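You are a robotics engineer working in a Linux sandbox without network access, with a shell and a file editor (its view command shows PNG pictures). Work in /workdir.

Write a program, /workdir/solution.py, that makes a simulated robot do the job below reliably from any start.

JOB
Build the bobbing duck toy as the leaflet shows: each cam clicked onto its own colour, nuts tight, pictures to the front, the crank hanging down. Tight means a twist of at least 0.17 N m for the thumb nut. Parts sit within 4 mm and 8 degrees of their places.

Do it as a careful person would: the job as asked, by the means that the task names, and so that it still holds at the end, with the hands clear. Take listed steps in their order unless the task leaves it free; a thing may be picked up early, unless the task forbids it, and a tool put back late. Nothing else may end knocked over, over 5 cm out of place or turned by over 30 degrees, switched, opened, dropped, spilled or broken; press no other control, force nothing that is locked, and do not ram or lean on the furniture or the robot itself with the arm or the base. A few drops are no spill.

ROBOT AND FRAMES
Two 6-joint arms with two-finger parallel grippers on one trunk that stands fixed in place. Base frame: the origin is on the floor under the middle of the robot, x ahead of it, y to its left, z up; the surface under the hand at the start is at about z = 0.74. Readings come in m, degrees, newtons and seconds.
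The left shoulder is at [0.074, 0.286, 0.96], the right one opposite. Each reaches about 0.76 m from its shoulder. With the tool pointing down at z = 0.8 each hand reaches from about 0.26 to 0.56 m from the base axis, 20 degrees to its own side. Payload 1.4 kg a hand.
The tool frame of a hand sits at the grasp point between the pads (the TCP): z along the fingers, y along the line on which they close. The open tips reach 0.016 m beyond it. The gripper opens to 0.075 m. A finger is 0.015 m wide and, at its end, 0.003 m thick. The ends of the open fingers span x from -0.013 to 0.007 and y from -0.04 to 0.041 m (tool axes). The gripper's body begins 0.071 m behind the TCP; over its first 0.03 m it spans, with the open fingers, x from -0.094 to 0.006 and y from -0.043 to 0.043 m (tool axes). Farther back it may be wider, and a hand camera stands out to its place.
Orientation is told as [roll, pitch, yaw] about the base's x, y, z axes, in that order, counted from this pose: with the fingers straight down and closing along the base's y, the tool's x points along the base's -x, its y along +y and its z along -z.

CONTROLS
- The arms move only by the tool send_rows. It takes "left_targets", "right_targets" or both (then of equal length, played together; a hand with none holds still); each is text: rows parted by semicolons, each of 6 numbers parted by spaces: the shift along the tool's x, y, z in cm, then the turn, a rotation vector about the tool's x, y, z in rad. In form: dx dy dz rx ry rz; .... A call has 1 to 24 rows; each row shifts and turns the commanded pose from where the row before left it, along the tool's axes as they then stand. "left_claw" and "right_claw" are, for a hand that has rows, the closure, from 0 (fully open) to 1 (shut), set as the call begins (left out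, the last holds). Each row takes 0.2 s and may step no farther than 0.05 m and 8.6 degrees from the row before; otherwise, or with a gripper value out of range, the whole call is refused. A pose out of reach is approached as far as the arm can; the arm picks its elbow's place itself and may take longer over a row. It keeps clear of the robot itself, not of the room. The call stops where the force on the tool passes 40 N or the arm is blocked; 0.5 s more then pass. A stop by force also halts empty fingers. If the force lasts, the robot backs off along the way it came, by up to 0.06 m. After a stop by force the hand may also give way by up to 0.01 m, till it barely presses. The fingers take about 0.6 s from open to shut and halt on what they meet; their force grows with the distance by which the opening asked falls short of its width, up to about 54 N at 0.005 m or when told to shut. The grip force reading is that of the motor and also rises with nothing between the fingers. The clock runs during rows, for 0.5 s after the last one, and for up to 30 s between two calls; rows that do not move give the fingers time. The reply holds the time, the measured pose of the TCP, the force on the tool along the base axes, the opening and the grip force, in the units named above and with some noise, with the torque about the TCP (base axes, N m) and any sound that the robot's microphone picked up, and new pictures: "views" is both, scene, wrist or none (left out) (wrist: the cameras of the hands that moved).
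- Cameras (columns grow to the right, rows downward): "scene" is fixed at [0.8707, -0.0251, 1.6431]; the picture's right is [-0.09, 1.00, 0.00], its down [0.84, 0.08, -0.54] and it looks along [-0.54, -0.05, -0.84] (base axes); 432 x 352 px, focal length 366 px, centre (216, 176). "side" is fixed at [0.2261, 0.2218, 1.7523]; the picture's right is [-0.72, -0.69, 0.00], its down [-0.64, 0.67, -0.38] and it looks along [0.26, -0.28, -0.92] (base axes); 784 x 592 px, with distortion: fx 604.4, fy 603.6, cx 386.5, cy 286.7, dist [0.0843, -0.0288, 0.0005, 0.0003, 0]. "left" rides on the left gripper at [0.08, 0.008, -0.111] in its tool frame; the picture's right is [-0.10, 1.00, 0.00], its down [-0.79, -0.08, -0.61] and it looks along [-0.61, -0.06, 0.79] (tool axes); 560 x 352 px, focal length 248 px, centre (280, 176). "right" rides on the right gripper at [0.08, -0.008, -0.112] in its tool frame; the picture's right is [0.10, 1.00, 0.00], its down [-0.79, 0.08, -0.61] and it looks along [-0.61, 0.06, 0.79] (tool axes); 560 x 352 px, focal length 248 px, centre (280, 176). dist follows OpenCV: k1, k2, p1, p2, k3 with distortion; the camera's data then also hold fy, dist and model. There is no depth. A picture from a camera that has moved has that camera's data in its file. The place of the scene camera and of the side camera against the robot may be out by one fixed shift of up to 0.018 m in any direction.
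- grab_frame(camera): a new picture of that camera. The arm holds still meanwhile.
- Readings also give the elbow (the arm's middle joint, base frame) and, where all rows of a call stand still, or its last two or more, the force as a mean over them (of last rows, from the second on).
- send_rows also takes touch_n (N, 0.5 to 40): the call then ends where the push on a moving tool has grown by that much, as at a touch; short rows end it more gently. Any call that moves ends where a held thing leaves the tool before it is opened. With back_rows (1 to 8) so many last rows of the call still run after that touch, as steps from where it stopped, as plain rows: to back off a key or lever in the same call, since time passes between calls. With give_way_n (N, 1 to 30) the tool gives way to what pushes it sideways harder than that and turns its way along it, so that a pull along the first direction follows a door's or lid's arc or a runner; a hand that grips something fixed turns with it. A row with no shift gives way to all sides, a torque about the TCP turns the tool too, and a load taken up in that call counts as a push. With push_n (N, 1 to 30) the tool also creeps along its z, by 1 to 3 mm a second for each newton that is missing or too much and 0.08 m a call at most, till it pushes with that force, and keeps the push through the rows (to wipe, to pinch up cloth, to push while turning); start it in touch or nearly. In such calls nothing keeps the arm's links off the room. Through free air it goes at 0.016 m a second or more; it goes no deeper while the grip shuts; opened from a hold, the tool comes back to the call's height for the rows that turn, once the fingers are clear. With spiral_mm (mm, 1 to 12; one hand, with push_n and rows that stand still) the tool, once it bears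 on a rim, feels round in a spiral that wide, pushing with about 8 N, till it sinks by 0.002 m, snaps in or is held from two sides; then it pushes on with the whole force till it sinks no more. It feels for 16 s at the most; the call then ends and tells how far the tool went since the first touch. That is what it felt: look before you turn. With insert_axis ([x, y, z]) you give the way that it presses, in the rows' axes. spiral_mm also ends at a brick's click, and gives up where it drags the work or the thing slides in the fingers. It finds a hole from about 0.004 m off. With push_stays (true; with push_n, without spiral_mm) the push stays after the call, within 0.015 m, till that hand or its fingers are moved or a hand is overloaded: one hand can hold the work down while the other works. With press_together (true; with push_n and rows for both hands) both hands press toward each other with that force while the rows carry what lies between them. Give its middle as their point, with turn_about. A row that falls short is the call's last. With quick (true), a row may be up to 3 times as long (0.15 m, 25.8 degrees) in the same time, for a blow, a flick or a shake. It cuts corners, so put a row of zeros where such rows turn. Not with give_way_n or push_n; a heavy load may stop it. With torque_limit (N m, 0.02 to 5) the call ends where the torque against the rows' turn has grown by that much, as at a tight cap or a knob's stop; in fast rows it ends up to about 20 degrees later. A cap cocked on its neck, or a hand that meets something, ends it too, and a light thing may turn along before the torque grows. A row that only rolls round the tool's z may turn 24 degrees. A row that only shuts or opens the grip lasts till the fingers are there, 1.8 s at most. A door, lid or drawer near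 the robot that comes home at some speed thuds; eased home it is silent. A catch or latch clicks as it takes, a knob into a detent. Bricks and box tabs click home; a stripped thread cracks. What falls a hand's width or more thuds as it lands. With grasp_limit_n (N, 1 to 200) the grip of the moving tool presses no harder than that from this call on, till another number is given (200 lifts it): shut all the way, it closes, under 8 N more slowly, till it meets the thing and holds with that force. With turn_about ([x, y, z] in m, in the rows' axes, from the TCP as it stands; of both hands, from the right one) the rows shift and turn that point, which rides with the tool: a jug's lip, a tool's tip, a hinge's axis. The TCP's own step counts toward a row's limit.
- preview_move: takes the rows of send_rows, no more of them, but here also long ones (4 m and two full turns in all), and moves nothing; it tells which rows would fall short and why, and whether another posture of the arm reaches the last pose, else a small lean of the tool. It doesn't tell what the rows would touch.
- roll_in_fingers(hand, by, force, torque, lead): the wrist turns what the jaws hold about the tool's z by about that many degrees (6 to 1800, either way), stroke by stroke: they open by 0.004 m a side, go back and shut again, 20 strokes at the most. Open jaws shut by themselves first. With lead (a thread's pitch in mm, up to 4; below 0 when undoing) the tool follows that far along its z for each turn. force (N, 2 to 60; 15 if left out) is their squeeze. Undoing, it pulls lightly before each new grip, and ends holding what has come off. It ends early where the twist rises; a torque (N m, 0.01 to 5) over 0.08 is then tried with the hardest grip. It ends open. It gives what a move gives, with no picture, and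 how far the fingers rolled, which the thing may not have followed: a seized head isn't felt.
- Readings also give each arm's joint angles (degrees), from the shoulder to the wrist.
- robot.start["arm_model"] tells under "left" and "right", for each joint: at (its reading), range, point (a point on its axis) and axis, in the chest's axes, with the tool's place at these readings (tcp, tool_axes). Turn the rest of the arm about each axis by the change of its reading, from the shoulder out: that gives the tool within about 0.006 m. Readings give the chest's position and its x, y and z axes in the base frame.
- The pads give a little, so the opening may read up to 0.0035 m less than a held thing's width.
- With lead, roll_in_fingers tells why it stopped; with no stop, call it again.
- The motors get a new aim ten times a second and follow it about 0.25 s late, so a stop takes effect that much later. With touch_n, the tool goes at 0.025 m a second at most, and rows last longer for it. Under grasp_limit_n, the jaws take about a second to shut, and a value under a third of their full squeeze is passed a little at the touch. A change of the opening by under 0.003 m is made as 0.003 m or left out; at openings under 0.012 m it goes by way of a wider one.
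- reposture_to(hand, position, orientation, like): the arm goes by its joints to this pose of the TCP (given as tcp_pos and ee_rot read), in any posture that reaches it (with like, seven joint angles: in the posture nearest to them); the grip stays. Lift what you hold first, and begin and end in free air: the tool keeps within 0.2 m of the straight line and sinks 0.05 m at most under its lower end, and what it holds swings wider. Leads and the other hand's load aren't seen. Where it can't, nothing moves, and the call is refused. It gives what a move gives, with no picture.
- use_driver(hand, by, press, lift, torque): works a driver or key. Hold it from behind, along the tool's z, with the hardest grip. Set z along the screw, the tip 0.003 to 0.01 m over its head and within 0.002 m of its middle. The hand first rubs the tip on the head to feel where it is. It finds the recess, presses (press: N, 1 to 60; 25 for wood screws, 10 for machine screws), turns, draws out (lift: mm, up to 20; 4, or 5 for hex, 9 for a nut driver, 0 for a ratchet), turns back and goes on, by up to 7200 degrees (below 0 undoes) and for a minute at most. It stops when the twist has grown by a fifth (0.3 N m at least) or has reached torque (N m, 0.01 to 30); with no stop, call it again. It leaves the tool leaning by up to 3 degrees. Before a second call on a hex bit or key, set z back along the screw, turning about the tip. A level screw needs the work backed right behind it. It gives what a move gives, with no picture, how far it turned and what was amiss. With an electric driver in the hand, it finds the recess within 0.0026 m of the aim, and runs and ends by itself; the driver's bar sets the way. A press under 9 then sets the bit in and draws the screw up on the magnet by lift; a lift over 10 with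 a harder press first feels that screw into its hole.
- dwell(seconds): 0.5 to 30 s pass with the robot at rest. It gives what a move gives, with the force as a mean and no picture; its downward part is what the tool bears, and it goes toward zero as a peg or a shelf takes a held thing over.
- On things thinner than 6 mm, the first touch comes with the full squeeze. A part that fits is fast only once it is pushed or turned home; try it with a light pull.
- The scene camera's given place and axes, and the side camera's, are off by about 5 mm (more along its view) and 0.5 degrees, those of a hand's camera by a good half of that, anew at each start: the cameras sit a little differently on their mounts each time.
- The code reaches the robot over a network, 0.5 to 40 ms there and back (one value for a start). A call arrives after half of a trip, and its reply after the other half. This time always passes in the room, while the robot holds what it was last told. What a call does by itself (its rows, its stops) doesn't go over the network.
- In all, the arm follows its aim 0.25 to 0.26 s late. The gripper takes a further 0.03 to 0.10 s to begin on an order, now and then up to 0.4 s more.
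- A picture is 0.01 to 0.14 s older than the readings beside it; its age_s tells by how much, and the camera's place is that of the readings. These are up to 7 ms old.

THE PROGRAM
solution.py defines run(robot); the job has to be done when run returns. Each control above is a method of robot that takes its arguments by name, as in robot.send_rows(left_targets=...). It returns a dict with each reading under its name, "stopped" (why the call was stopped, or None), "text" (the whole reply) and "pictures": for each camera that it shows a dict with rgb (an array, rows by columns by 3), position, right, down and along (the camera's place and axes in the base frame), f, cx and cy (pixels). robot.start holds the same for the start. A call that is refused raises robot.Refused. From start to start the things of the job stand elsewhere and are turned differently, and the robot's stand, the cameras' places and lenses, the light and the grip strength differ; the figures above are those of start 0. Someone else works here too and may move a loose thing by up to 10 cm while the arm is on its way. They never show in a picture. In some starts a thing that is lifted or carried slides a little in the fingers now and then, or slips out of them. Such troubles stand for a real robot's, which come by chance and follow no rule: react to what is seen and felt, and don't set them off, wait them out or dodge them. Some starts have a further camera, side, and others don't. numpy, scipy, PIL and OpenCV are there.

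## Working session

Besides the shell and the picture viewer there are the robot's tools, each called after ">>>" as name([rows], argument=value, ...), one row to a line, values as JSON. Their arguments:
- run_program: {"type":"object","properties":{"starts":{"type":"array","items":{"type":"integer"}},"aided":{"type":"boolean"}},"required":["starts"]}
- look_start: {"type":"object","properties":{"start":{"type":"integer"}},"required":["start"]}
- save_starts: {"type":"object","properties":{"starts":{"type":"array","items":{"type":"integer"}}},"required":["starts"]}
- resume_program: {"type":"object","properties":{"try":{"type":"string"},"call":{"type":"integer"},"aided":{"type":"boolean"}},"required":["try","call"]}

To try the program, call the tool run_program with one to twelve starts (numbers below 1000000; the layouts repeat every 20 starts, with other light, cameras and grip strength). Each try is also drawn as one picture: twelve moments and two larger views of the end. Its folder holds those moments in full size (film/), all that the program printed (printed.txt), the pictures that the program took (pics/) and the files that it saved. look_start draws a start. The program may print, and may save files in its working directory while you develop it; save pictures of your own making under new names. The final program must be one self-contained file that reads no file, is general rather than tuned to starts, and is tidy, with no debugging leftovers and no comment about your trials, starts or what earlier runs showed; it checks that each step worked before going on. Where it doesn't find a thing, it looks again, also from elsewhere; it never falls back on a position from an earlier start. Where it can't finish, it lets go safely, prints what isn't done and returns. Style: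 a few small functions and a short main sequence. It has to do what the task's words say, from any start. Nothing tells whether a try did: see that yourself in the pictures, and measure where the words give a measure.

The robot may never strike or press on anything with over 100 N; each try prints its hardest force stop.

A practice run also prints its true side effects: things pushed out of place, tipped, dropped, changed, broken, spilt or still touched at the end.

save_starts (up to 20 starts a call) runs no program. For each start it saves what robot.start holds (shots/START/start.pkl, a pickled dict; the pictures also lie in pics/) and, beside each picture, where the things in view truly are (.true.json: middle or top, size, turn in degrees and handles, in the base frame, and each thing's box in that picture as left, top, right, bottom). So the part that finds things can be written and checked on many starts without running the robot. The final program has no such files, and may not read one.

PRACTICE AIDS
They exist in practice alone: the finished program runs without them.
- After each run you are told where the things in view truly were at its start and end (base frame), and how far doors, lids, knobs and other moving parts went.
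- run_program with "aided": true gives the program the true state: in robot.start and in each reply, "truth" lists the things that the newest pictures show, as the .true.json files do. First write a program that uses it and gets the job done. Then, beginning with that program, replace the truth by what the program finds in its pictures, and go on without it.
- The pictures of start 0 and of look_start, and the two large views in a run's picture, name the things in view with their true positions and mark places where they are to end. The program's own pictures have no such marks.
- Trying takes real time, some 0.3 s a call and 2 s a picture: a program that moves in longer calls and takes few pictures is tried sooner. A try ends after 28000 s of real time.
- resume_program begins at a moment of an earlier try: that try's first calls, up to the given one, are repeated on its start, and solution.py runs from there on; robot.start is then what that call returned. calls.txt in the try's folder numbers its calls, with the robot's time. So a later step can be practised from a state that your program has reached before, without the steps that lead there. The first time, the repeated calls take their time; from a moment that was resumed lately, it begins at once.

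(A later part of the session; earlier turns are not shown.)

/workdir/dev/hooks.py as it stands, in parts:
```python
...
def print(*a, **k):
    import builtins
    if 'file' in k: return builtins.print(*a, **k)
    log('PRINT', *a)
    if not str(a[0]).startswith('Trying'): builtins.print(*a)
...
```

>>> run_program(starts=[160,161,162,163,164,165,166,167,168,169,170,171])

```text
start 160: the program ran to its end; ended at 1597 s after 925 calls; force stops 0; side effects: none; picture: runs/054_start160/film.png
truly, at the start (base frame, m): side cheek middle [0.534, 0.26, 0.792], turned -90.0 degrees; side cheek middle [0.534, 0.16, 0.792], turned -90.0 degrees; crankshaft middle [0.529, -0.061, 0.778], turned -90.0 degrees; pond deck middle [0.274, -0.06, 0.757], turned -90.0 degrees; push rod middle [0.534, -0.27, 0.789], turned -90.0 degrees; rod duck middle [0.374, -0.259, 0.765], turned -90.0 degrees; push rod middle [0.534, -0.33, 0.789], turned -90.0 degrees; rod duck middle [0.368, -0.314, 0.765], turned 160.0 degrees; push rod middle [0.534, -0.39, 0.789], turned -90.0 degrees; rod duck middle [0.374, -0.403, 0.765], turned -90.0 degrees; teal wave crest middle [0.399, 0.23, 0.767], turned -90.0 degrees; blue wave crest middle [0.464, 0.23, 0.772], turned -90.0 degrees; bulrush middle [0.329, 0.275, 0.793], turned -90.0 degrees; bulrush middle [0.329, 0.145, 0.793], turned -90.0 degrees; card frog middle [0.329, 0.21, 0.774], turned -90.0 degrees; red cam middle [0.459, -0.395, 0.765], turned -90.0 degrees
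truly, at the end (base frame, m): side cheek middle [0.41, 0.041, 0.795], turned -180.0 degrees; side cheek middle [0.411, -0.159, 0.795], turned -179.0 degrees; crankshaft middle [0.41, -0.075, 0.792], turned -90.0 degrees; pond deck middle [0.411, -0.059, 0.845], turned -90.0 degrees; push rod middle [0.411, -0.015, 0.866], turned -90.0 degrees; rod duck middle [0.413, -0.059, 0.9], turned -89.0 degrees; push rod middle [0.411, -0.059, 0.858], turned -90.0 degrees; rod duck middle [0.413, -0.013, 0.908], turned -90.0 degrees; push rod middle [0.411, -0.104, 0.855], turned -90.0 degrees; rod duck middle [0.413, -0.103, 0.897], turned -90.0 degrees; teal wave crest middle [0.391, -0.059, 0.856], turned -89.0 degrees; blue wave crest middle [0.43, -0.059, 0.861], turned -90.0 degrees; bulrush middle [0.363, 0.013, 0.796], turned -90.0 degrees; bulrush middle [0.363, -0.132, 0.796], turned -90.0 degrees; card frog middle [0.363, -0.06, 0.777], turned -90.0 degrees; red cam middle [0.41, -0.014, 0.811], turned 91.0 degrees
The toy is built.

start 161: the program ran to its end; ended at 1749 s after 969 calls; force stops 0; side effects: none; picture: runs/054_start161/film.png
truly, at the start (base frame, m): side cheek middle [0.534, 0.36, 0.792], turned -90.0 degrees; side cheek middle [0.534, 0.26, 0.792], turned -90.0 degrees; crankshaft middle [0.529, 0.039, 0.778], turned -90.0 degrees; pond deck middle [0.274, 0.04, 0.757], turned -90.0 degrees; push rod middle [0.534, -0.17, 0.789], turned -90.0 degrees; rod duck middle [0.368, -0.175, 0.765], turned -112.0 degrees; push rod middle [0.534, -0.23, 0.789], turned -90.0 degrees; rod duck middle [0.391, -0.231, 0.765], turned 156.0 degrees; push rod middle [0.534, -0.29, 0.789], turned -90.0 degrees; rod duck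 middle [0.36, -0.292, 0.765], turned 6.0 degrees; teal wave crest middle [0.399, 0.33, 0.767], turned -90.0 degrees; blue wave crest middle [0.464, 0.33, 0.772], turned -90.0 degrees; bulrush middle [0.329, 0.375, 0.793], turned -90.0 degrees; bulrush middle [0.329, 0.245, 0.793], turned -90.0 degrees; card frog middle [0.329, 0.31, 0.774], turned -90.0 degrees; red cam middle [0.459, -0.295, 0.765], turned -90.0 degrees
truly, at the end (base frame, m): side cheek middle [0.413, 0.141, 0.795], turned -180.0 degrees; side cheek middle [0.414, -0.059, 0.795], turned -180.0 degrees; crankshaft middle [0.414, 0.025, 0.792], turned -90.0 degrees; pond deck middle [0.413, 0.041, 0.845], turned -90.0 degrees; push rod middle [0.414, 0.086, 0.866], turned -90.0 degrees; rod duck middle [0.412, 0.042, 0.9], turned -90.0 degrees; push rod middle [0.413, 0.041, 0.858], turned -90.0 degrees; rod duck middle [0.415, 0.087, 0.908], turned -90.0 degrees; push rod middle [0.414, -0.003, 0.855], turned -90.0 degrees; rod duck middle [0.416, -0.003, 0.897], turned -90.0 degrees; teal wave crest middle [0.394, 0.042, 0.856], turned -89.0 degrees; blue wave crest middle [0.433, 0.041, 0.861], turned -90.0 degrees; bulrush middle [0.365, 0.113, 0.796], turned -90.0 degrees; bulrush middle [0.365, -0.031, 0.796], turned -90.0 degrees; card frog middle [0.365, 0.04, 0.777], turned -90.0 degrees; red cam middle [0.413, 0.085, 0.811], turned -90.0 degrees
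Trying again: the blue cam's duck is not where it was.
Trying again: the blue cam's duck has slid in the fingers.
The toy is built.

start 162: the program ran to its end; ended at 1792 s after 1010 calls; force stops 0; side effects: none; picture: runs/054_start162/film.png
truly, at the start (base frame, m): side cheek middle [0.534, 0.31, 0.792], turned -90.0 degrees; side cheek middle [0.534, 0.21, 0.792], turned -90.0 degrees; crankshaft middle [0.529, -0.01, 0.778], turned -90.0 degrees; pond deck middle [0.274, -0.01, 0.757], turned -90.0 degrees; push rod middle [0.534, -0.22, 0.789], turned -90.0 degrees; rod duck middle [0.374, -0.209, 0.765], turned -90.0 degrees; push rod middle [0.534, -0.28, 0.789], turned -90.0 degrees; rod duck middle [0.38, -0.272, 0.765], turned -108.0 degrees; push rod middle [0.534, -0.34, 0.789], turned -90.0 degrees; rod duck middle [0.374, -0.353, 0.765], turned -90.0 degrees; teal wave crest middle [0.399, 0.28, 0.767], turned -90.0 degrees; blue wave crest middle [0.464, 0.28, 0.772], turned -90.0 degrees; bulrush middle [0.329, 0.325, 0.793], turned -90.0 degrees; bulrush middle [0.329, 0.195, 0.793], turned -90.0 degrees; card frog middle [0.329, 0.26, 0.774], turned -90.0 degrees; red cam middle [0.459, -0.345, 0.765], turned -90.0 degrees
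truly, at the end (base frame, m): side cheek middle [0.413, 0.09, 0.795], turned 180.0 degrees; side cheek middle [0.411, -0.11, 0.795], turned 180.0 degrees; crankshaft middle [0.412, -0.025, 0.792], turned -90.0 degrees; pond deck middle [0.412, -0.01, 0.845], turned -90.0 degrees; push rod middle [0.413, 0.036, 0.866], turned -90.0 degrees; rod duck middle [0.414, -0.008, 0.9], turned -90.0 degrees; push rod middle [0.412, -0.009, 0.858], turned -90.0 degrees; rod duck middle [0.411, -0.053, 0.897], turned -90.0 degrees; push rod middle [0.411, -0.054, 0.855], turned -90.0 degrees; rod duck middle [0.414, 0.036, 0.908], turned -90.0 degrees; teal wave crest middle [0.393, -0.009, 0.856], turned -90.0 degrees; blue wave crest middle [0.431, -0.01, 0.861], turned -90.0 degrees; bulrush middle [0.365, 0.062, 0.796], turned -90.0 degrees; bulrush middle [0.363, -0.081, 0.796], turned -90.0 degrees; card frog middle [0.364, -0.01, 0.777], turned -90.0 degrees; red cam middle [0.413, 0.035, 0.811], turned 89.0 degrees
Trying again: the green cam has slid in the fingers.
The toy is built.

start 163: the program ran to its end; ended at 1824 s after 1012 calls; force stops 0; side effects: none; picture: runs/054_start163/film.png
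truly, at the start (base frame, m): side cheek middle [0.484, 0.41, 0.792], turned -90.0 degrees; side cheek middle [0.484, 0.31, 0.792], turned -90.0 degrees; crankshaft middle [0.479, 0.09, 0.778], turned -90.0 degrees; pond deck middle [0.224, 0.09, 0.757], turned -90.0 degrees; push rod middle [0.484, -0.12, 0.789], turned -90.0 degrees; rod duck middle [0.324, -0.109, 0.765], turned -90.0 degrees; push rod middle [0.484, -0.18, 0.789], turned -90.0 degrees; rod duck middle [0.341, -0.182, 0.765], turned -36.0 degrees; push rod middle [0.484, -0.24, 0.789], turned -90.0 degrees; rod duck middle [0.314, -0.243, 0.765], turned 145.0 degrees; teal wave crest middle [0.349, 0.38, 0.767], turned -90.0 degrees; blue wave crest middle [0.414, 0.38, 0.772], turned -90.0 degrees; bulrush middle [0.279, 0.425, 0.793], turned -90.0 degrees; bulrush middle [0.279, 0.295, 0.793], turned -90.0 degrees; card frog middle [0.279, 0.36, 0.774], turned -90.0 degrees; red cam middle [0.409, -0.245, 0.765], turned -90.0 degrees
truly, at the end (base frame, m): side cheek middle [0.357, 0.19, 0.795], turned 1.0 degrees; side cheek middle [0.36, -0.01, 0.795], turned -179.0 degrees; crankshaft middle [0.359, 0.074, 0.792], turned -89.0 degrees; pond deck middle [0.357, 0.091, 0.845], turned -89.0 degrees; push rod middle [0.358, 0.136, 0.866], turned -89.0 degrees; rod duck middle [0.357, 0.048, 0.897], turned -89.0 degrees; push rod middle [0.358, 0.091, 0.858], turned -89.0 degrees; rod duck middle [0.36, 0.136, 0.908], turned -89.0 degrees; push rod middle [0.358, 0.046, 0.855], turned 1.0 degrees; rod duck middle [0.361, 0.092, 0.9], turned -89.0 degrees; teal wave crest middle [0.338, 0.09, 0.856], turned -89.0 degrees; blue wave crest middle [0.376, 0.091, 0.861], turned -89.0 degrees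; bulrush middle [0.309, 0.162, 0.796], turned -89.0 degrees; bulrush middle [0.311, 0.017, 0.796], turned -89.0 degrees; card frog middle [0.31, 0.089, 0.777], turned -89.0 degrees; red cam middle [0.358, 0.135, 0.811], turned -90.0 degrees
The toy is built.

start 164: the program ran to its end; ended at 1790 s after 980 calls; force stops 0; side effects: none; picture: runs/054_start164/film.png
truly, at the start (base frame, m): side cheek middle [0.484, 0.26, 0.792], turned -90.0 degrees; side cheek middle [0.484, 0.16, 0.792], turned -90.0 degrees; crankshaft middle [0.479, -0.061, 0.778], turned -90.0 degrees; pond deck middle [0.224, -0.06, 0.757], turned -90.0 degrees; push rod middle [0.484, -0.27, 0.789], turned -90.0 degrees; rod duck middle [0.324, -0.259, 0.765], turned -90.0 degrees; push rod middle [0.484, -0.33, 0.789], turned -90.0 degrees; rod duck middle [0.304, -0.331, 0.765], turned -90.0 degrees; push rod middle [0.484, -0.39, 0.789], turned -90.0 degrees; rod duck middle [0.324, -0.403, 0.765], turned -90.0 degrees; teal wave crest middle [0.349, 0.23, 0.767], turned -90.0 degrees; blue wave crest middle [0.414, 0.23, 0.772], turned -90.0 degrees; bulrush middle [0.279, 0.275, 0.793], turned -90.0 degrees; bulrush middle [0.279, 0.145, 0.793], turned -90.0 degrees; card frog middle [0.279, 0.21, 0.774], turned -90.0 degrees; red cam middle [0.409, -0.395, 0.765], turned -90.0 degrees
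truly, at the end (base frame, m): side cheek middle [0.357, 0.043, 0.795], turned -179.0 degrees; side cheek middle [0.362, -0.157, 0.795], turned -179.0 degrees; crankshaft middle [0.36, -0.072, 0.792], turned -89.0 degrees; pond deck middle [0.359, -0.057, 0.845], turned -89.0 degrees; push rod middle [0.357, -0.012, 0.866], turned 1.0 degrees; rod duck middle [0.359, -0.101, 0.897], turned -89.0 degrees; push rod middle [0.359, -0.057, 0.858], turned 1.0 degrees; rod duck middle [0.357, -0.011, 0.908], turned -89.0 degrees; push rod middle [0.359, -0.102, 0.855], turned 1.0 degrees; rod duck middle [0.361, -0.056, 0.9], turned -89.0 degrees; teal wave crest middle [0.34, -0.057, 0.856], turned -89.0 degrees; blue wave crest middle [0.378, -0.056, 0.861], turned -89.0 degrees; bulrush middle [0.31, 0.013, 0.796], turned -89.0 degrees; bulrush middle [0.312, -0.131, 0.796], turned -89.0 degrees; card frog middle [0.311, -0.058, 0.777], turned -89.0 degrees; red cam middle [0.359, -0.012, 0.811], turned 91.0 degrees
The toy is built.

start 165: the program ran to its end; ended at 1686 s after 977 calls; force stops 0; side effects: none; picture: runs/054_start165/film.png
truly, at the start (base frame, m): side cheek middle [0.484, 0.26, 0.792], turned -90.0 degrees; side cheek middle [0.484, 0.16, 0.792], turned -90.0 degrees; crankshaft middle [0.479, -0.061, 0.778], turned -90.0 degrees; pond deck middle [0.224, -0.06, 0.757], turned -90.0 degrees; push rod middle [0.484, -0.27, 0.789], turned -90.0 degrees; rod duck middle [0.324, -0.259, 0.765], turned -90.0 degrees; push rod middle [0.484, -0.33, 0.789], turned -90.0 degrees; rod duck middle [0.313, -0.318, 0.765], turned 20.0 degrees; push rod middle [0.484, -0.39, 0.789], turned -90.0 degrees; rod duck middle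 [0.324, -0.403, 0.765], turned -90.0 degrees; teal wave crest middle [0.349, 0.23, 0.767], turned -90.0 degrees; blue wave crest middle [0.414, 0.23, 0.772], turned -90.0 degrees; bulrush middle [0.279, 0.275, 0.793], turned -90.0 degrees; bulrush middle [0.279, 0.145, 0.793], turned -90.0 degrees; card frog middle [0.279, 0.21, 0.774], turned -90.0 degrees; red cam middle [0.409, -0.395, 0.765], turned -90.0 degrees
truly, at the end (base frame, m): side cheek middle [0.357, 0.042, 0.795], turned -179.0 degrees; side cheek middle [0.361, -0.158, 0.795], turned -178.0 degrees; crankshaft middle [0.36, -0.073, 0.792], turned -89.0 degrees; pond deck middle [0.358, -0.058, 0.845], turned -89.0 degrees; push rod middle [0.358, -0.012, 0.866], turned 1.0 degrees; rod duck middle [0.357, -0.057, 0.9], turned -89.0 degrees; push rod middle [0.357, -0.058, 0.858], turned 1.0 degrees; rod duck middle [0.362, -0.102, 0.897], turned -89.0 degrees; push rod middle [0.359, -0.103, 0.855], turned 1.0 degrees; rod duck middle [0.36, -0.011, 0.908], turned -89.0 degrees; teal wave crest middle [0.339, -0.058, 0.856], turned -89.0 degrees; blue wave crest middle [0.377, -0.058, 0.861], turned -89.0 degrees; bulrush middle [0.309, 0.012, 0.796], turned -89.0 degrees; bulrush middle [0.312, -0.131, 0.796], turned -89.0 degrees; card frog middle [0.31, -0.06, 0.777], turned -89.0 degrees; red cam middle [0.358, -0.012, 0.811], turned 91.0 degrees
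The toy is built.

start 166: the program ran to its end; ended at 1718 s after 1018 calls; force stops 0; side effects: none; picture: runs/054_start166/film.png
truly, at the start (base frame, m): side cheek middle [0.534, 0.26, 0.792], turned -90.0 degrees; side cheek middle [0.534, 0.16, 0.792], turned -90.0 degrees; crankshaft middle [0.529, -0.061, 0.778], turned -90.0 degrees; pond deck middle [0.274, -0.06, 0.757], turned -90.0 degrees; push rod middle [0.534, -0.27, 0.789], turned -90.0 degrees; rod duck middle [0.374, -0.259, 0.765], turned -90.0 degrees; push rod middle [0.534, -0.33, 0.789], turned -90.0 degrees; rod duck middle [0.354, -0.331, 0.765], turned -90.0 degrees; push rod middle [0.534, -0.39, 0.789], turned -90.0 degrees; rod duck middle [0.374, -0.403, 0.765], turned -90.0 degrees; teal wave crest middle [0.399, 0.23, 0.767], turned -90.0 degrees; blue wave crest middle [0.464, 0.23, 0.772], turned -90.0 degrees; bulrush middle [0.329, 0.275, 0.793], turned -90.0 degrees; bulrush middle [0.329, 0.145, 0.793], turned -90.0 degrees; card frog middle [0.329, 0.21, 0.774], turned -90.0 degrees; red cam middle [0.459, -0.395, 0.765], turned -90.0 degrees
truly, at the end (base frame, m): side cheek middle [0.41, 0.04, 0.795], turned -180.0 degrees; side cheek middle [0.412, -0.159, 0.795], turned -179.0 degrees; crankshaft middle [0.411, -0.074, 0.792], turned -89.0 degrees; pond deck middle [0.41, -0.059, 0.845], turned -89.0 degrees; push rod middle [0.411, -0.015, 0.866], turned 1.0 degrees; rod duck middle [0.414, -0.104, 0.897], turned -89.0 degrees; push rod middle [0.41, -0.059, 0.858], turned 1.0 degrees; rod duck middle [0.413, -0.013, 0.908], turned -89.0 degrees; push rod middle [0.411, -0.104, 0.855], turned 1.0 degrees; rod duck middle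 [0.41, -0.058, 0.9], turned -89.0 degrees; teal wave crest middle [0.391, -0.059, 0.856], turned -90.0 degrees; blue wave crest middle [0.429, -0.059, 0.861], turned -89.0 degrees; bulrush middle [0.362, 0.012, 0.796], turned -90.0 degrees; bulrush middle [0.363, -0.132, 0.796], turned -90.0 degrees; card frog middle [0.363, -0.06, 0.777], turned -90.0 degrees; red cam middle [0.41, -0.014, 0.811], turned 91.0 degrees
The toy is built.

start 167: the program ran to its end; ended at 1822 s after 1019 calls; force stops 0; side effects: none; picture: runs/054_start167/film.png
truly, at the start (base frame, m): side cheek middle [0.484, 0.21, 0.792], turned -90.0 degrees; side cheek middle [0.484, 0.11, 0.792], turned -90.0 degrees; crankshaft middle [0.479, -0.111, 0.778], turned -90.0 degrees; pond deck middle [0.224, -0.11, 0.757], turned -90.0 degrees; push rod middle [0.484, -0.32, 0.789], turned -90.0 degrees; rod duck middle [0.309, -0.3, 0.765], turned -67.0 degrees; push rod middle [0.484, -0.38, 0.789], turned -90.0 degrees; rod duck middle [0.332, -0.368, 0.765], turned -90.0 degrees; push rod middle [0.484, -0.44, 0.789], turned -90.0 degrees; rod duck middle [0.324, -0.453, 0.765], turned -90.0 degrees; teal wave crest middle [0.349, 0.18, 0.767], turned -90.0 degrees; blue wave crest middle [0.414, 0.18, 0.772], turned -90.0 degrees; bulrush middle [0.279, 0.225, 0.793], turned -90.0 degrees; bulrush middle [0.279, 0.095, 0.793], turned -90.0 degrees; card frog middle [0.279, 0.16, 0.774], turned -90.0 degrees; red cam middle [0.409, -0.445, 0.765], turned -90.0 degrees
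truly, at the end (base frame, m): side cheek middle [0.36, -0.009, 0.795], turned -180.0 degrees; side cheek middle [0.361, -0.21, 0.795], turned 0.0 degrees; crankshaft middle [0.361, -0.126, 0.792], turned -90.0 degrees; pond deck middle [0.359, -0.109, 0.845], turned -90.0 degrees; push rod middle [0.359, -0.064, 0.866], turned 0.0 degrees; rod duck middle [0.358, -0.063, 0.908], turned -90.0 degrees; push rod middle [0.36, -0.109, 0.858], turned 0.0 degrees; rod duck middle [0.362, -0.108, 0.9], turned -90.0 degrees; push rod middle [0.36, -0.153, 0.855], turned 0.0 degrees; rod duck middle [0.363, -0.153, 0.897], turned -90.0 degrees; teal wave crest middle [0.341, -0.109, 0.856], turned -90.0 degrees; blue wave crest middle [0.379, -0.109, 0.861], turned -90.0 degrees; bulrush middle [0.312, -0.038, 0.796], turned -90.0 degrees; bulrush middle [0.312, -0.182, 0.796], turned -90.0 degrees; card frog middle [0.312, -0.11, 0.777], turned -90.0 degrees; red cam middle [0.36, -0.065, 0.811], turned 90.0 degrees
The toy is built.

start 168: the program ran to its end; ended at 1746 s after 930 calls; force stops 0; side effects: none; picture: runs/054_start168/film.png
truly, at the start (base frame, m): side cheek middle [0.534, 0.26, 0.792], turned -90.0 degrees; side cheek middle [0.534, 0.16, 0.792], turned -90.0 degrees; crankshaft middle [0.529, -0.061, 0.778], turned -90.0 degrees; pond deck middle [0.274, -0.06, 0.757], turned -90.0 degrees; push rod middle [0.534, -0.27, 0.789], turned -90.0 degrees; rod duck middle [0.374, -0.259, 0.765], turned -90.0 degrees; push rod middle [0.534, -0.33, 0.789], turned -90.0 degrees; rod duck middle [0.354, -0.331, 0.765], turned -90.0 degrees; push rod middle [0.534, -0.39, 0.789], turned -90.0 degrees; rod duck middle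 [0.374, -0.403, 0.765], turned -90.0 degrees; teal wave crest middle [0.399, 0.23, 0.767], turned -90.0 degrees; blue wave crest middle [0.464, 0.23, 0.772], turned -90.0 degrees; bulrush middle [0.329, 0.275, 0.793], turned -90.0 degrees; bulrush middle [0.329, 0.145, 0.793], turned -90.0 degrees; card frog middle [0.329, 0.21, 0.774], turned -90.0 degrees; red cam middle [0.459, -0.395, 0.765], turned -90.0 degrees
truly, at the end (base frame, m): side cheek middle [0.408, 0.041, 0.795], turned -180.0 degrees; side cheek middle [0.41, -0.159, 0.795], turned -179.0 degrees; crankshaft middle [0.409, -0.074, 0.792], turned -89.0 degrees; pond deck middle [0.408, -0.059, 0.845], turned -89.0 degrees; push rod middle [0.409, -0.014, 0.866], turned 1.0 degrees; rod duck middle [0.411, -0.058, 0.9], turned -89.0 degrees; push rod middle [0.409, -0.059, 0.858], turned 1.0 degrees; rod duck middle [0.411, -0.013, 0.908], turned -89.0 degrees; push rod middle [0.41, -0.104, 0.855], turned 1.0 degrees; rod duck middle [0.412, -0.103, 0.897], turned -89.0 degrees; teal wave crest middle [0.389, -0.059, 0.856], turned -89.0 degrees; blue wave crest middle [0.428, -0.059, 0.861], turned -89.0 degrees; bulrush middle [0.36, 0.012, 0.796], turned -90.0 degrees; bulrush middle [0.361, -0.132, 0.796], turned -90.0 degrees; card frog middle [0.361, -0.06, 0.777], turned -90.0 degrees; red cam middle [0.408, -0.014, 0.811], turned 90.0 degrees
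Trying again: the right nut slipped out of the fingers.
The toy is built.

start 169: the program ran to its end; ended at 1857 s after 1002 calls; force stops 0; side effects: none; picture: runs/054_start169/film.png
truly, at the start (base frame, m): side cheek middle [0.484, 0.31, 0.792], turned -90.0 degrees; side cheek middle [0.484, 0.21, 0.792], turned -90.0 degrees; crankshaft middle [0.479, -0.011, 0.778], turned -90.0 degrees; pond deck middle [0.224, -0.01, 0.757], turned -90.0 degrees; push rod middle [0.484, -0.22, 0.789], turned -90.0 degrees; rod duck middle [0.324, -0.209, 0.765], turned -90.0 degrees; push rod middle [0.484, -0.28, 0.789], turned -90.0 degrees; rod duck middle [0.304, -0.281, 0.765], turned -90.0 degrees; push rod middle [0.484, -0.34, 0.789], turned -90.0 degrees; rod duck middle [0.324, -0.353, 0.765], turned -90.0 degrees; teal wave crest middle [0.349, 0.28, 0.767], turned -90.0 degrees; blue wave crest middle [0.414, 0.28, 0.772], turned -90.0 degrees; bulrush middle [0.279, 0.325, 0.793], turned -90.0 degrees; bulrush middle [0.279, 0.195, 0.793], turned -90.0 degrees; card frog middle [0.279, 0.26, 0.774], turned -90.0 degrees; red cam middle [0.409, -0.345, 0.765], turned -90.0 degrees
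truly, at the end (base frame, m): side cheek middle [0.357, 0.091, 0.795], turned -179.0 degrees; side cheek middle [0.359, -0.109, 0.795], turned -179.0 degrees; crankshaft middle [0.359, -0.025, 0.792], turned -89.0 degrees; pond deck middle [0.357, -0.008, 0.845], turned -89.0 degrees; push rod middle [0.356, 0.037, 0.866], turned 1.0 degrees; rod duck middle [0.361, -0.052, 0.897], turned -89.0 degrees; push rod middle [0.358, -0.008, 0.858], turned 1.0 degrees; rod duck middle [0.355, 0.037, 0.908], turned -90.0 degrees; push rod middle [0.358, -0.054, 0.855], turned 1.0 degrees; rod duck middle [0.36, -0.008, 0.9], turned -89.0 degrees; teal wave crest middle [0.338, -0.008, 0.856], turned -89.0 degrees; blue wave crest middle [0.376, -0.008, 0.861], turned -89.0 degrees; bulrush middle [0.309, 0.062, 0.796], turned -89.0 degrees; bulrush middle [0.31, -0.082, 0.796], turned -89.0 degrees; card frog middle [0.309, -0.01, 0.777], turned -89.0 degrees; red cam middle [0.358, 0.036, 0.811], turned 91.0 degrees
Trying again: the crank shaft has slid in the fingers.
Trying again: the pond deck is not where it was.
Trying again: the left hand did not get to its grip.
The toy is built.

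start 170: the program ran to its end; ended at 1693 s after 947 calls; force stops 0; side effects: none; picture: runs/054_start170/film.png
truly, at the start (base frame, m): side cheek middle [0.584, 0.26, 0.792], turned -90.0 degrees; side cheek middle [0.584, 0.16, 0.792], turned -90.0 degrees; crankshaft middle [0.579, -0.061, 0.778], turned -90.0 degrees; pond deck middle [0.324, -0.06, 0.757], turned -90.0 degrees; push rod middle [0.584, -0.27, 0.789], turned -90.0 degrees; rod duck middle [0.427, -0.246, 0.765], turned 71.0 degrees; push rod middle [0.584, -0.33, 0.789], turned -90.0 degrees; rod duck middle [0.426, -0.313, 0.765], turned 103.0 degrees; push rod middle [0.584, -0.39, 0.789], turned -90.0 degrees; rod duck middle [0.424, -0.403, 0.765], turned -90.0 degrees; teal wave crest middle [0.449, 0.23, 0.767], turned -90.0 degrees; blue wave crest middle [0.514, 0.23, 0.772], turned -90.0 degrees; bulrush middle [0.379, 0.275, 0.793], turned -90.0 degrees; bulrush middle [0.379, 0.145, 0.793], turned -90.0 degrees; card frog middle [0.379, 0.21, 0.774], turned -90.0 degrees; red cam middle [0.509, -0.395, 0.765], turned -90.0 degrees
truly, at the end (base frame, m): side cheek middle [0.462, 0.038, 0.795], turned 179.0 degrees; side cheek middle [0.46, -0.162, 0.795], turned 180.0 degrees; crankshaft middle [0.461, -0.078, 0.792], turned -91.0 degrees; pond deck middle [0.461, -0.062, 0.845], turned -91.0 degrees; push rod middle [0.462, -0.017, 0.866], turned -91.0 degrees; rod duck middle [0.462, -0.105, 0.897], turned -90.0 degrees; push rod middle [0.462, -0.062, 0.858], turned -91.0 degrees; rod duck middle [0.463, -0.016, 0.908], turned -91.0 degrees; push rod middle [0.461, -0.106, 0.855], turned -91.0 degrees; rod duck middle [0.462, -0.061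, 0.9], turned -91.0 degrees; teal wave crest middle [0.442, -0.061, 0.856], turned -90.0 degrees; blue wave crest middle [0.48, -0.061, 0.861], turned -90.0 degrees; bulrush middle [0.414, 0.01, 0.796], turned -91.0 degrees; bulrush middle [0.413, -0.134, 0.796], turned -90.0 degrees; card frog middle [0.413, -0.062, 0.777], turned -91.0 degrees; red cam middle [0.461, -0.017, 0.811], turned 89.0 degrees
The toy is built.

start 171: the program ran to its end; ended at 1689 s after 917 calls; force stops 0; side effects: none; picture: runs/054_start171/film.png
truly, at the start (base frame, m): side cheek middle [0.484, 0.31, 0.792], turned -90.0 degrees; side cheek middle [0.484, 0.21, 0.792], turned -90.0 degrees; crankshaft middle [0.479, -0.01, 0.778], turned -90.0 degrees; pond deck middle [0.224, -0.01, 0.757], turned -90.0 degrees; push rod middle [0.484, -0.22, 0.789], turned -90.0 degrees; rod duck middle [0.324, -0.209, 0.765], turned -90.0 degrees; push rod middle [0.484, -0.28, 0.789], turned -90.0 degrees; rod duck middle [0.304, -0.281, 0.765], turned -90.0 degrees; push rod middle [0.484, -0.34, 0.789], turned -90.0 degrees; rod duck middle [0.327, -0.366, 0.765], turned -104.0 degrees; teal wave crest middle [0.349, 0.28, 0.767], turned -90.0 degrees; blue wave crest middle [0.414, 0.28, 0.772], turned -90.0 degrees; bulrush middle [0.279, 0.325, 0.793], turned -90.0 degrees; bulrush middle [0.279, 0.195, 0.793], turned -90.0 degrees; card frog middle [0.279, 0.26, 0.774], turned -90.0 degrees; red cam middle [0.409, -0.345, 0.765], turned -90.0 degrees
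truly, at the end (base frame, m): side cheek middle [0.357, 0.09, 0.795], turned -180.0 degrees; side cheek middle [0.359, -0.11, 0.795], turned -179.0 degrees; crankshaft middle [0.358, -0.026, 0.792], turned -89.0 degrees; pond deck middle [0.357, -0.009, 0.845], turned -90.0 degrees; push rod middle [0.358, 0.035, 0.866], turned 1.0 degrees; rod duck middle [0.36, 0.036, 0.908], turned -89.0 degrees; push rod middle [0.358, -0.01, 0.858], turned 0.0 degrees; rod duck middle [0.36, -0.054, 0.897], turned -90.0 degrees; push rod middle [0.358, -0.055, 0.855], turned 0.0 degrees; rod duck middle [0.36, -0.008, 0.9], turned -89.0 degrees; teal wave crest middle [0.338, -0.009, 0.856], turned -89.0 degrees; blue wave crest middle [0.376, -0.01, 0.861], turned -89.0 degrees; bulrush middle [0.309, 0.062, 0.796], turned -90.0 degrees; bulrush middle [0.311, -0.083, 0.796], turned -90.0 degrees; card frog middle [0.31, -0.011, 0.777], turned -90.0 degrees; red cam middle [0.357, 0.035, 0.811], turned 91.0 degrees
The toy is built.
```

```bash
cd /workdir && cat > dev/t57.py <<'EOF'
import numpy as np
R={160:[(410,41),(411,-159),(413,-13),(413,-59),(413,-103),(363,13),(363,-132),(363,-60),(391,-59),(430,-59)],
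161:[(413,141),(414,-59),(415,87),(412,42),(416,-3),(365,113),(365,-31),(365,40),(394,42),(433,41)],
162:[(413,90),(411,-110),(414,36),(414,-8),(411,-53),(365,62),(363,-81),(364,-10),(393,-9),(431,-10)],
163:[(357,190),(360,-10),(360,136),(361,92),(357,48),(309,162),(311,17),(310,89),(338,90),(376,91)],
164:[(357,43),(362,-157),(357,-11),(361,-56),(359,-101),(310,13),(312,-131),(311,-58),(340,-57),(378,-56)],
165:[(357,42),(361,-158),(360,-11),(357,-57),(362,-102),(309,12),(312,-131),(310,-60),(339,-58),(377,-58)],
166:[(410,40),(412,-159),(413,-13),(410,-58),(414,-104),(362,12),(363,-132),(363,-60),(391,-59),(429,-59)],
167:[(360,-9),(361,-210),(358,-63),(362,-108),(363,-153),(312,-38),(312,-182),(312,-110),(341,-109),(379,-109)],
168:[(408,41),(410,-159),(411,-13),(411,-58),(412,-103),(360,12),(361,-132),(361,-60),(389,-59),(428,-59)],
169:[(357,91),(359,-109),(355,37),(360,-8),(361,-52),(309,62),(310,-82),(309,-10),(338,-8),(376,-8)],
170:[(462,38),(460,-162),(463,-16),(462,-61),(462,-105),(414,10),(413,-134),(413,-62),(442,-61),(480,-61)],
171:[(357,90),(359,-110),(360,36),(360,-8),(360,-54),(309,62),(311,-83),(310,-11),(338,-9),(376,-10)]}
G=np.array([(0,100),(0,-100),(0,46),(0,1),(0,-44),(-48,72),(-48,-72),(-48,0),(-19,0),(19,0)],float)
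for s,p in R.items():
    p=np.array(p,float); k=[0,1,5,6,7]
    a,b=G[k]-G[k].mean(0),p[k]-p[k].mean(0)
    th=np.arctan2((a[:,0]*b[:,1]-a[:,1]*b[:,0]).sum(),(a*b).sum()); Rm=np.array([[np.cos(th),-np.sin(th)],[np.sin(th),np.cos(th)]])
    e=(p-p[k].mean(0))@Rm+G[k].mean(0)-G
    print(s,'ducks',np.round(np.linalg.norm(e[2:5],axis=1),1),'others max',np.round(np.linalg.norm(e[[0,1,5,6,7,8,9]],axis=1).max(),1))
EOF
python3 dev/t57.py; ls runs/054_start168 runs/054_start168/film; ls runs/054_start168/pics | tail -3; cmp solution.py runs/054_start168/solution.py && echo same
```

```text
160 ducks [2.4 2.3 2. ] others max 0.9
161 ducks [2.  1.2 2.6] others max 1.2
162 ducks [1.5 2.3 1.2] others max 0.9
163 ducks [2.5 3.  2.7] others max 1.4
164 ducks [1.2 1.9 1.2] others max 1.0
165 ducks [2.8 1.6 2.5] others max 1.0
166 ducks [2.7 1.  2.8] others max 1.1
167 ducks [2.1 1.9 2.7] others max 0.8
168 ducks [2.7 2.2 2.8] others max 0.9
169 ducks [2.2 2.4 3.2] others max 1.6
170 ducks [1.4 0.8 1.7] others max 1.4
171 ducks [2.5 2.3 1.5] others max 1.6
runs/054_start168:
calls.txt
film
film.png
pics
printed.txt
solution.py

runs/054_start168/film:
00_0s.png
01_52s.png
02_101s.png
03_148s.png
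04_248s.png
05_401s.png
06_626s.png
07_864s.png
08_1065s.png
09_1248s.png
10_1543s.png
11_1746s.png
988_right.png
990_right.json
990_right.png
same
```

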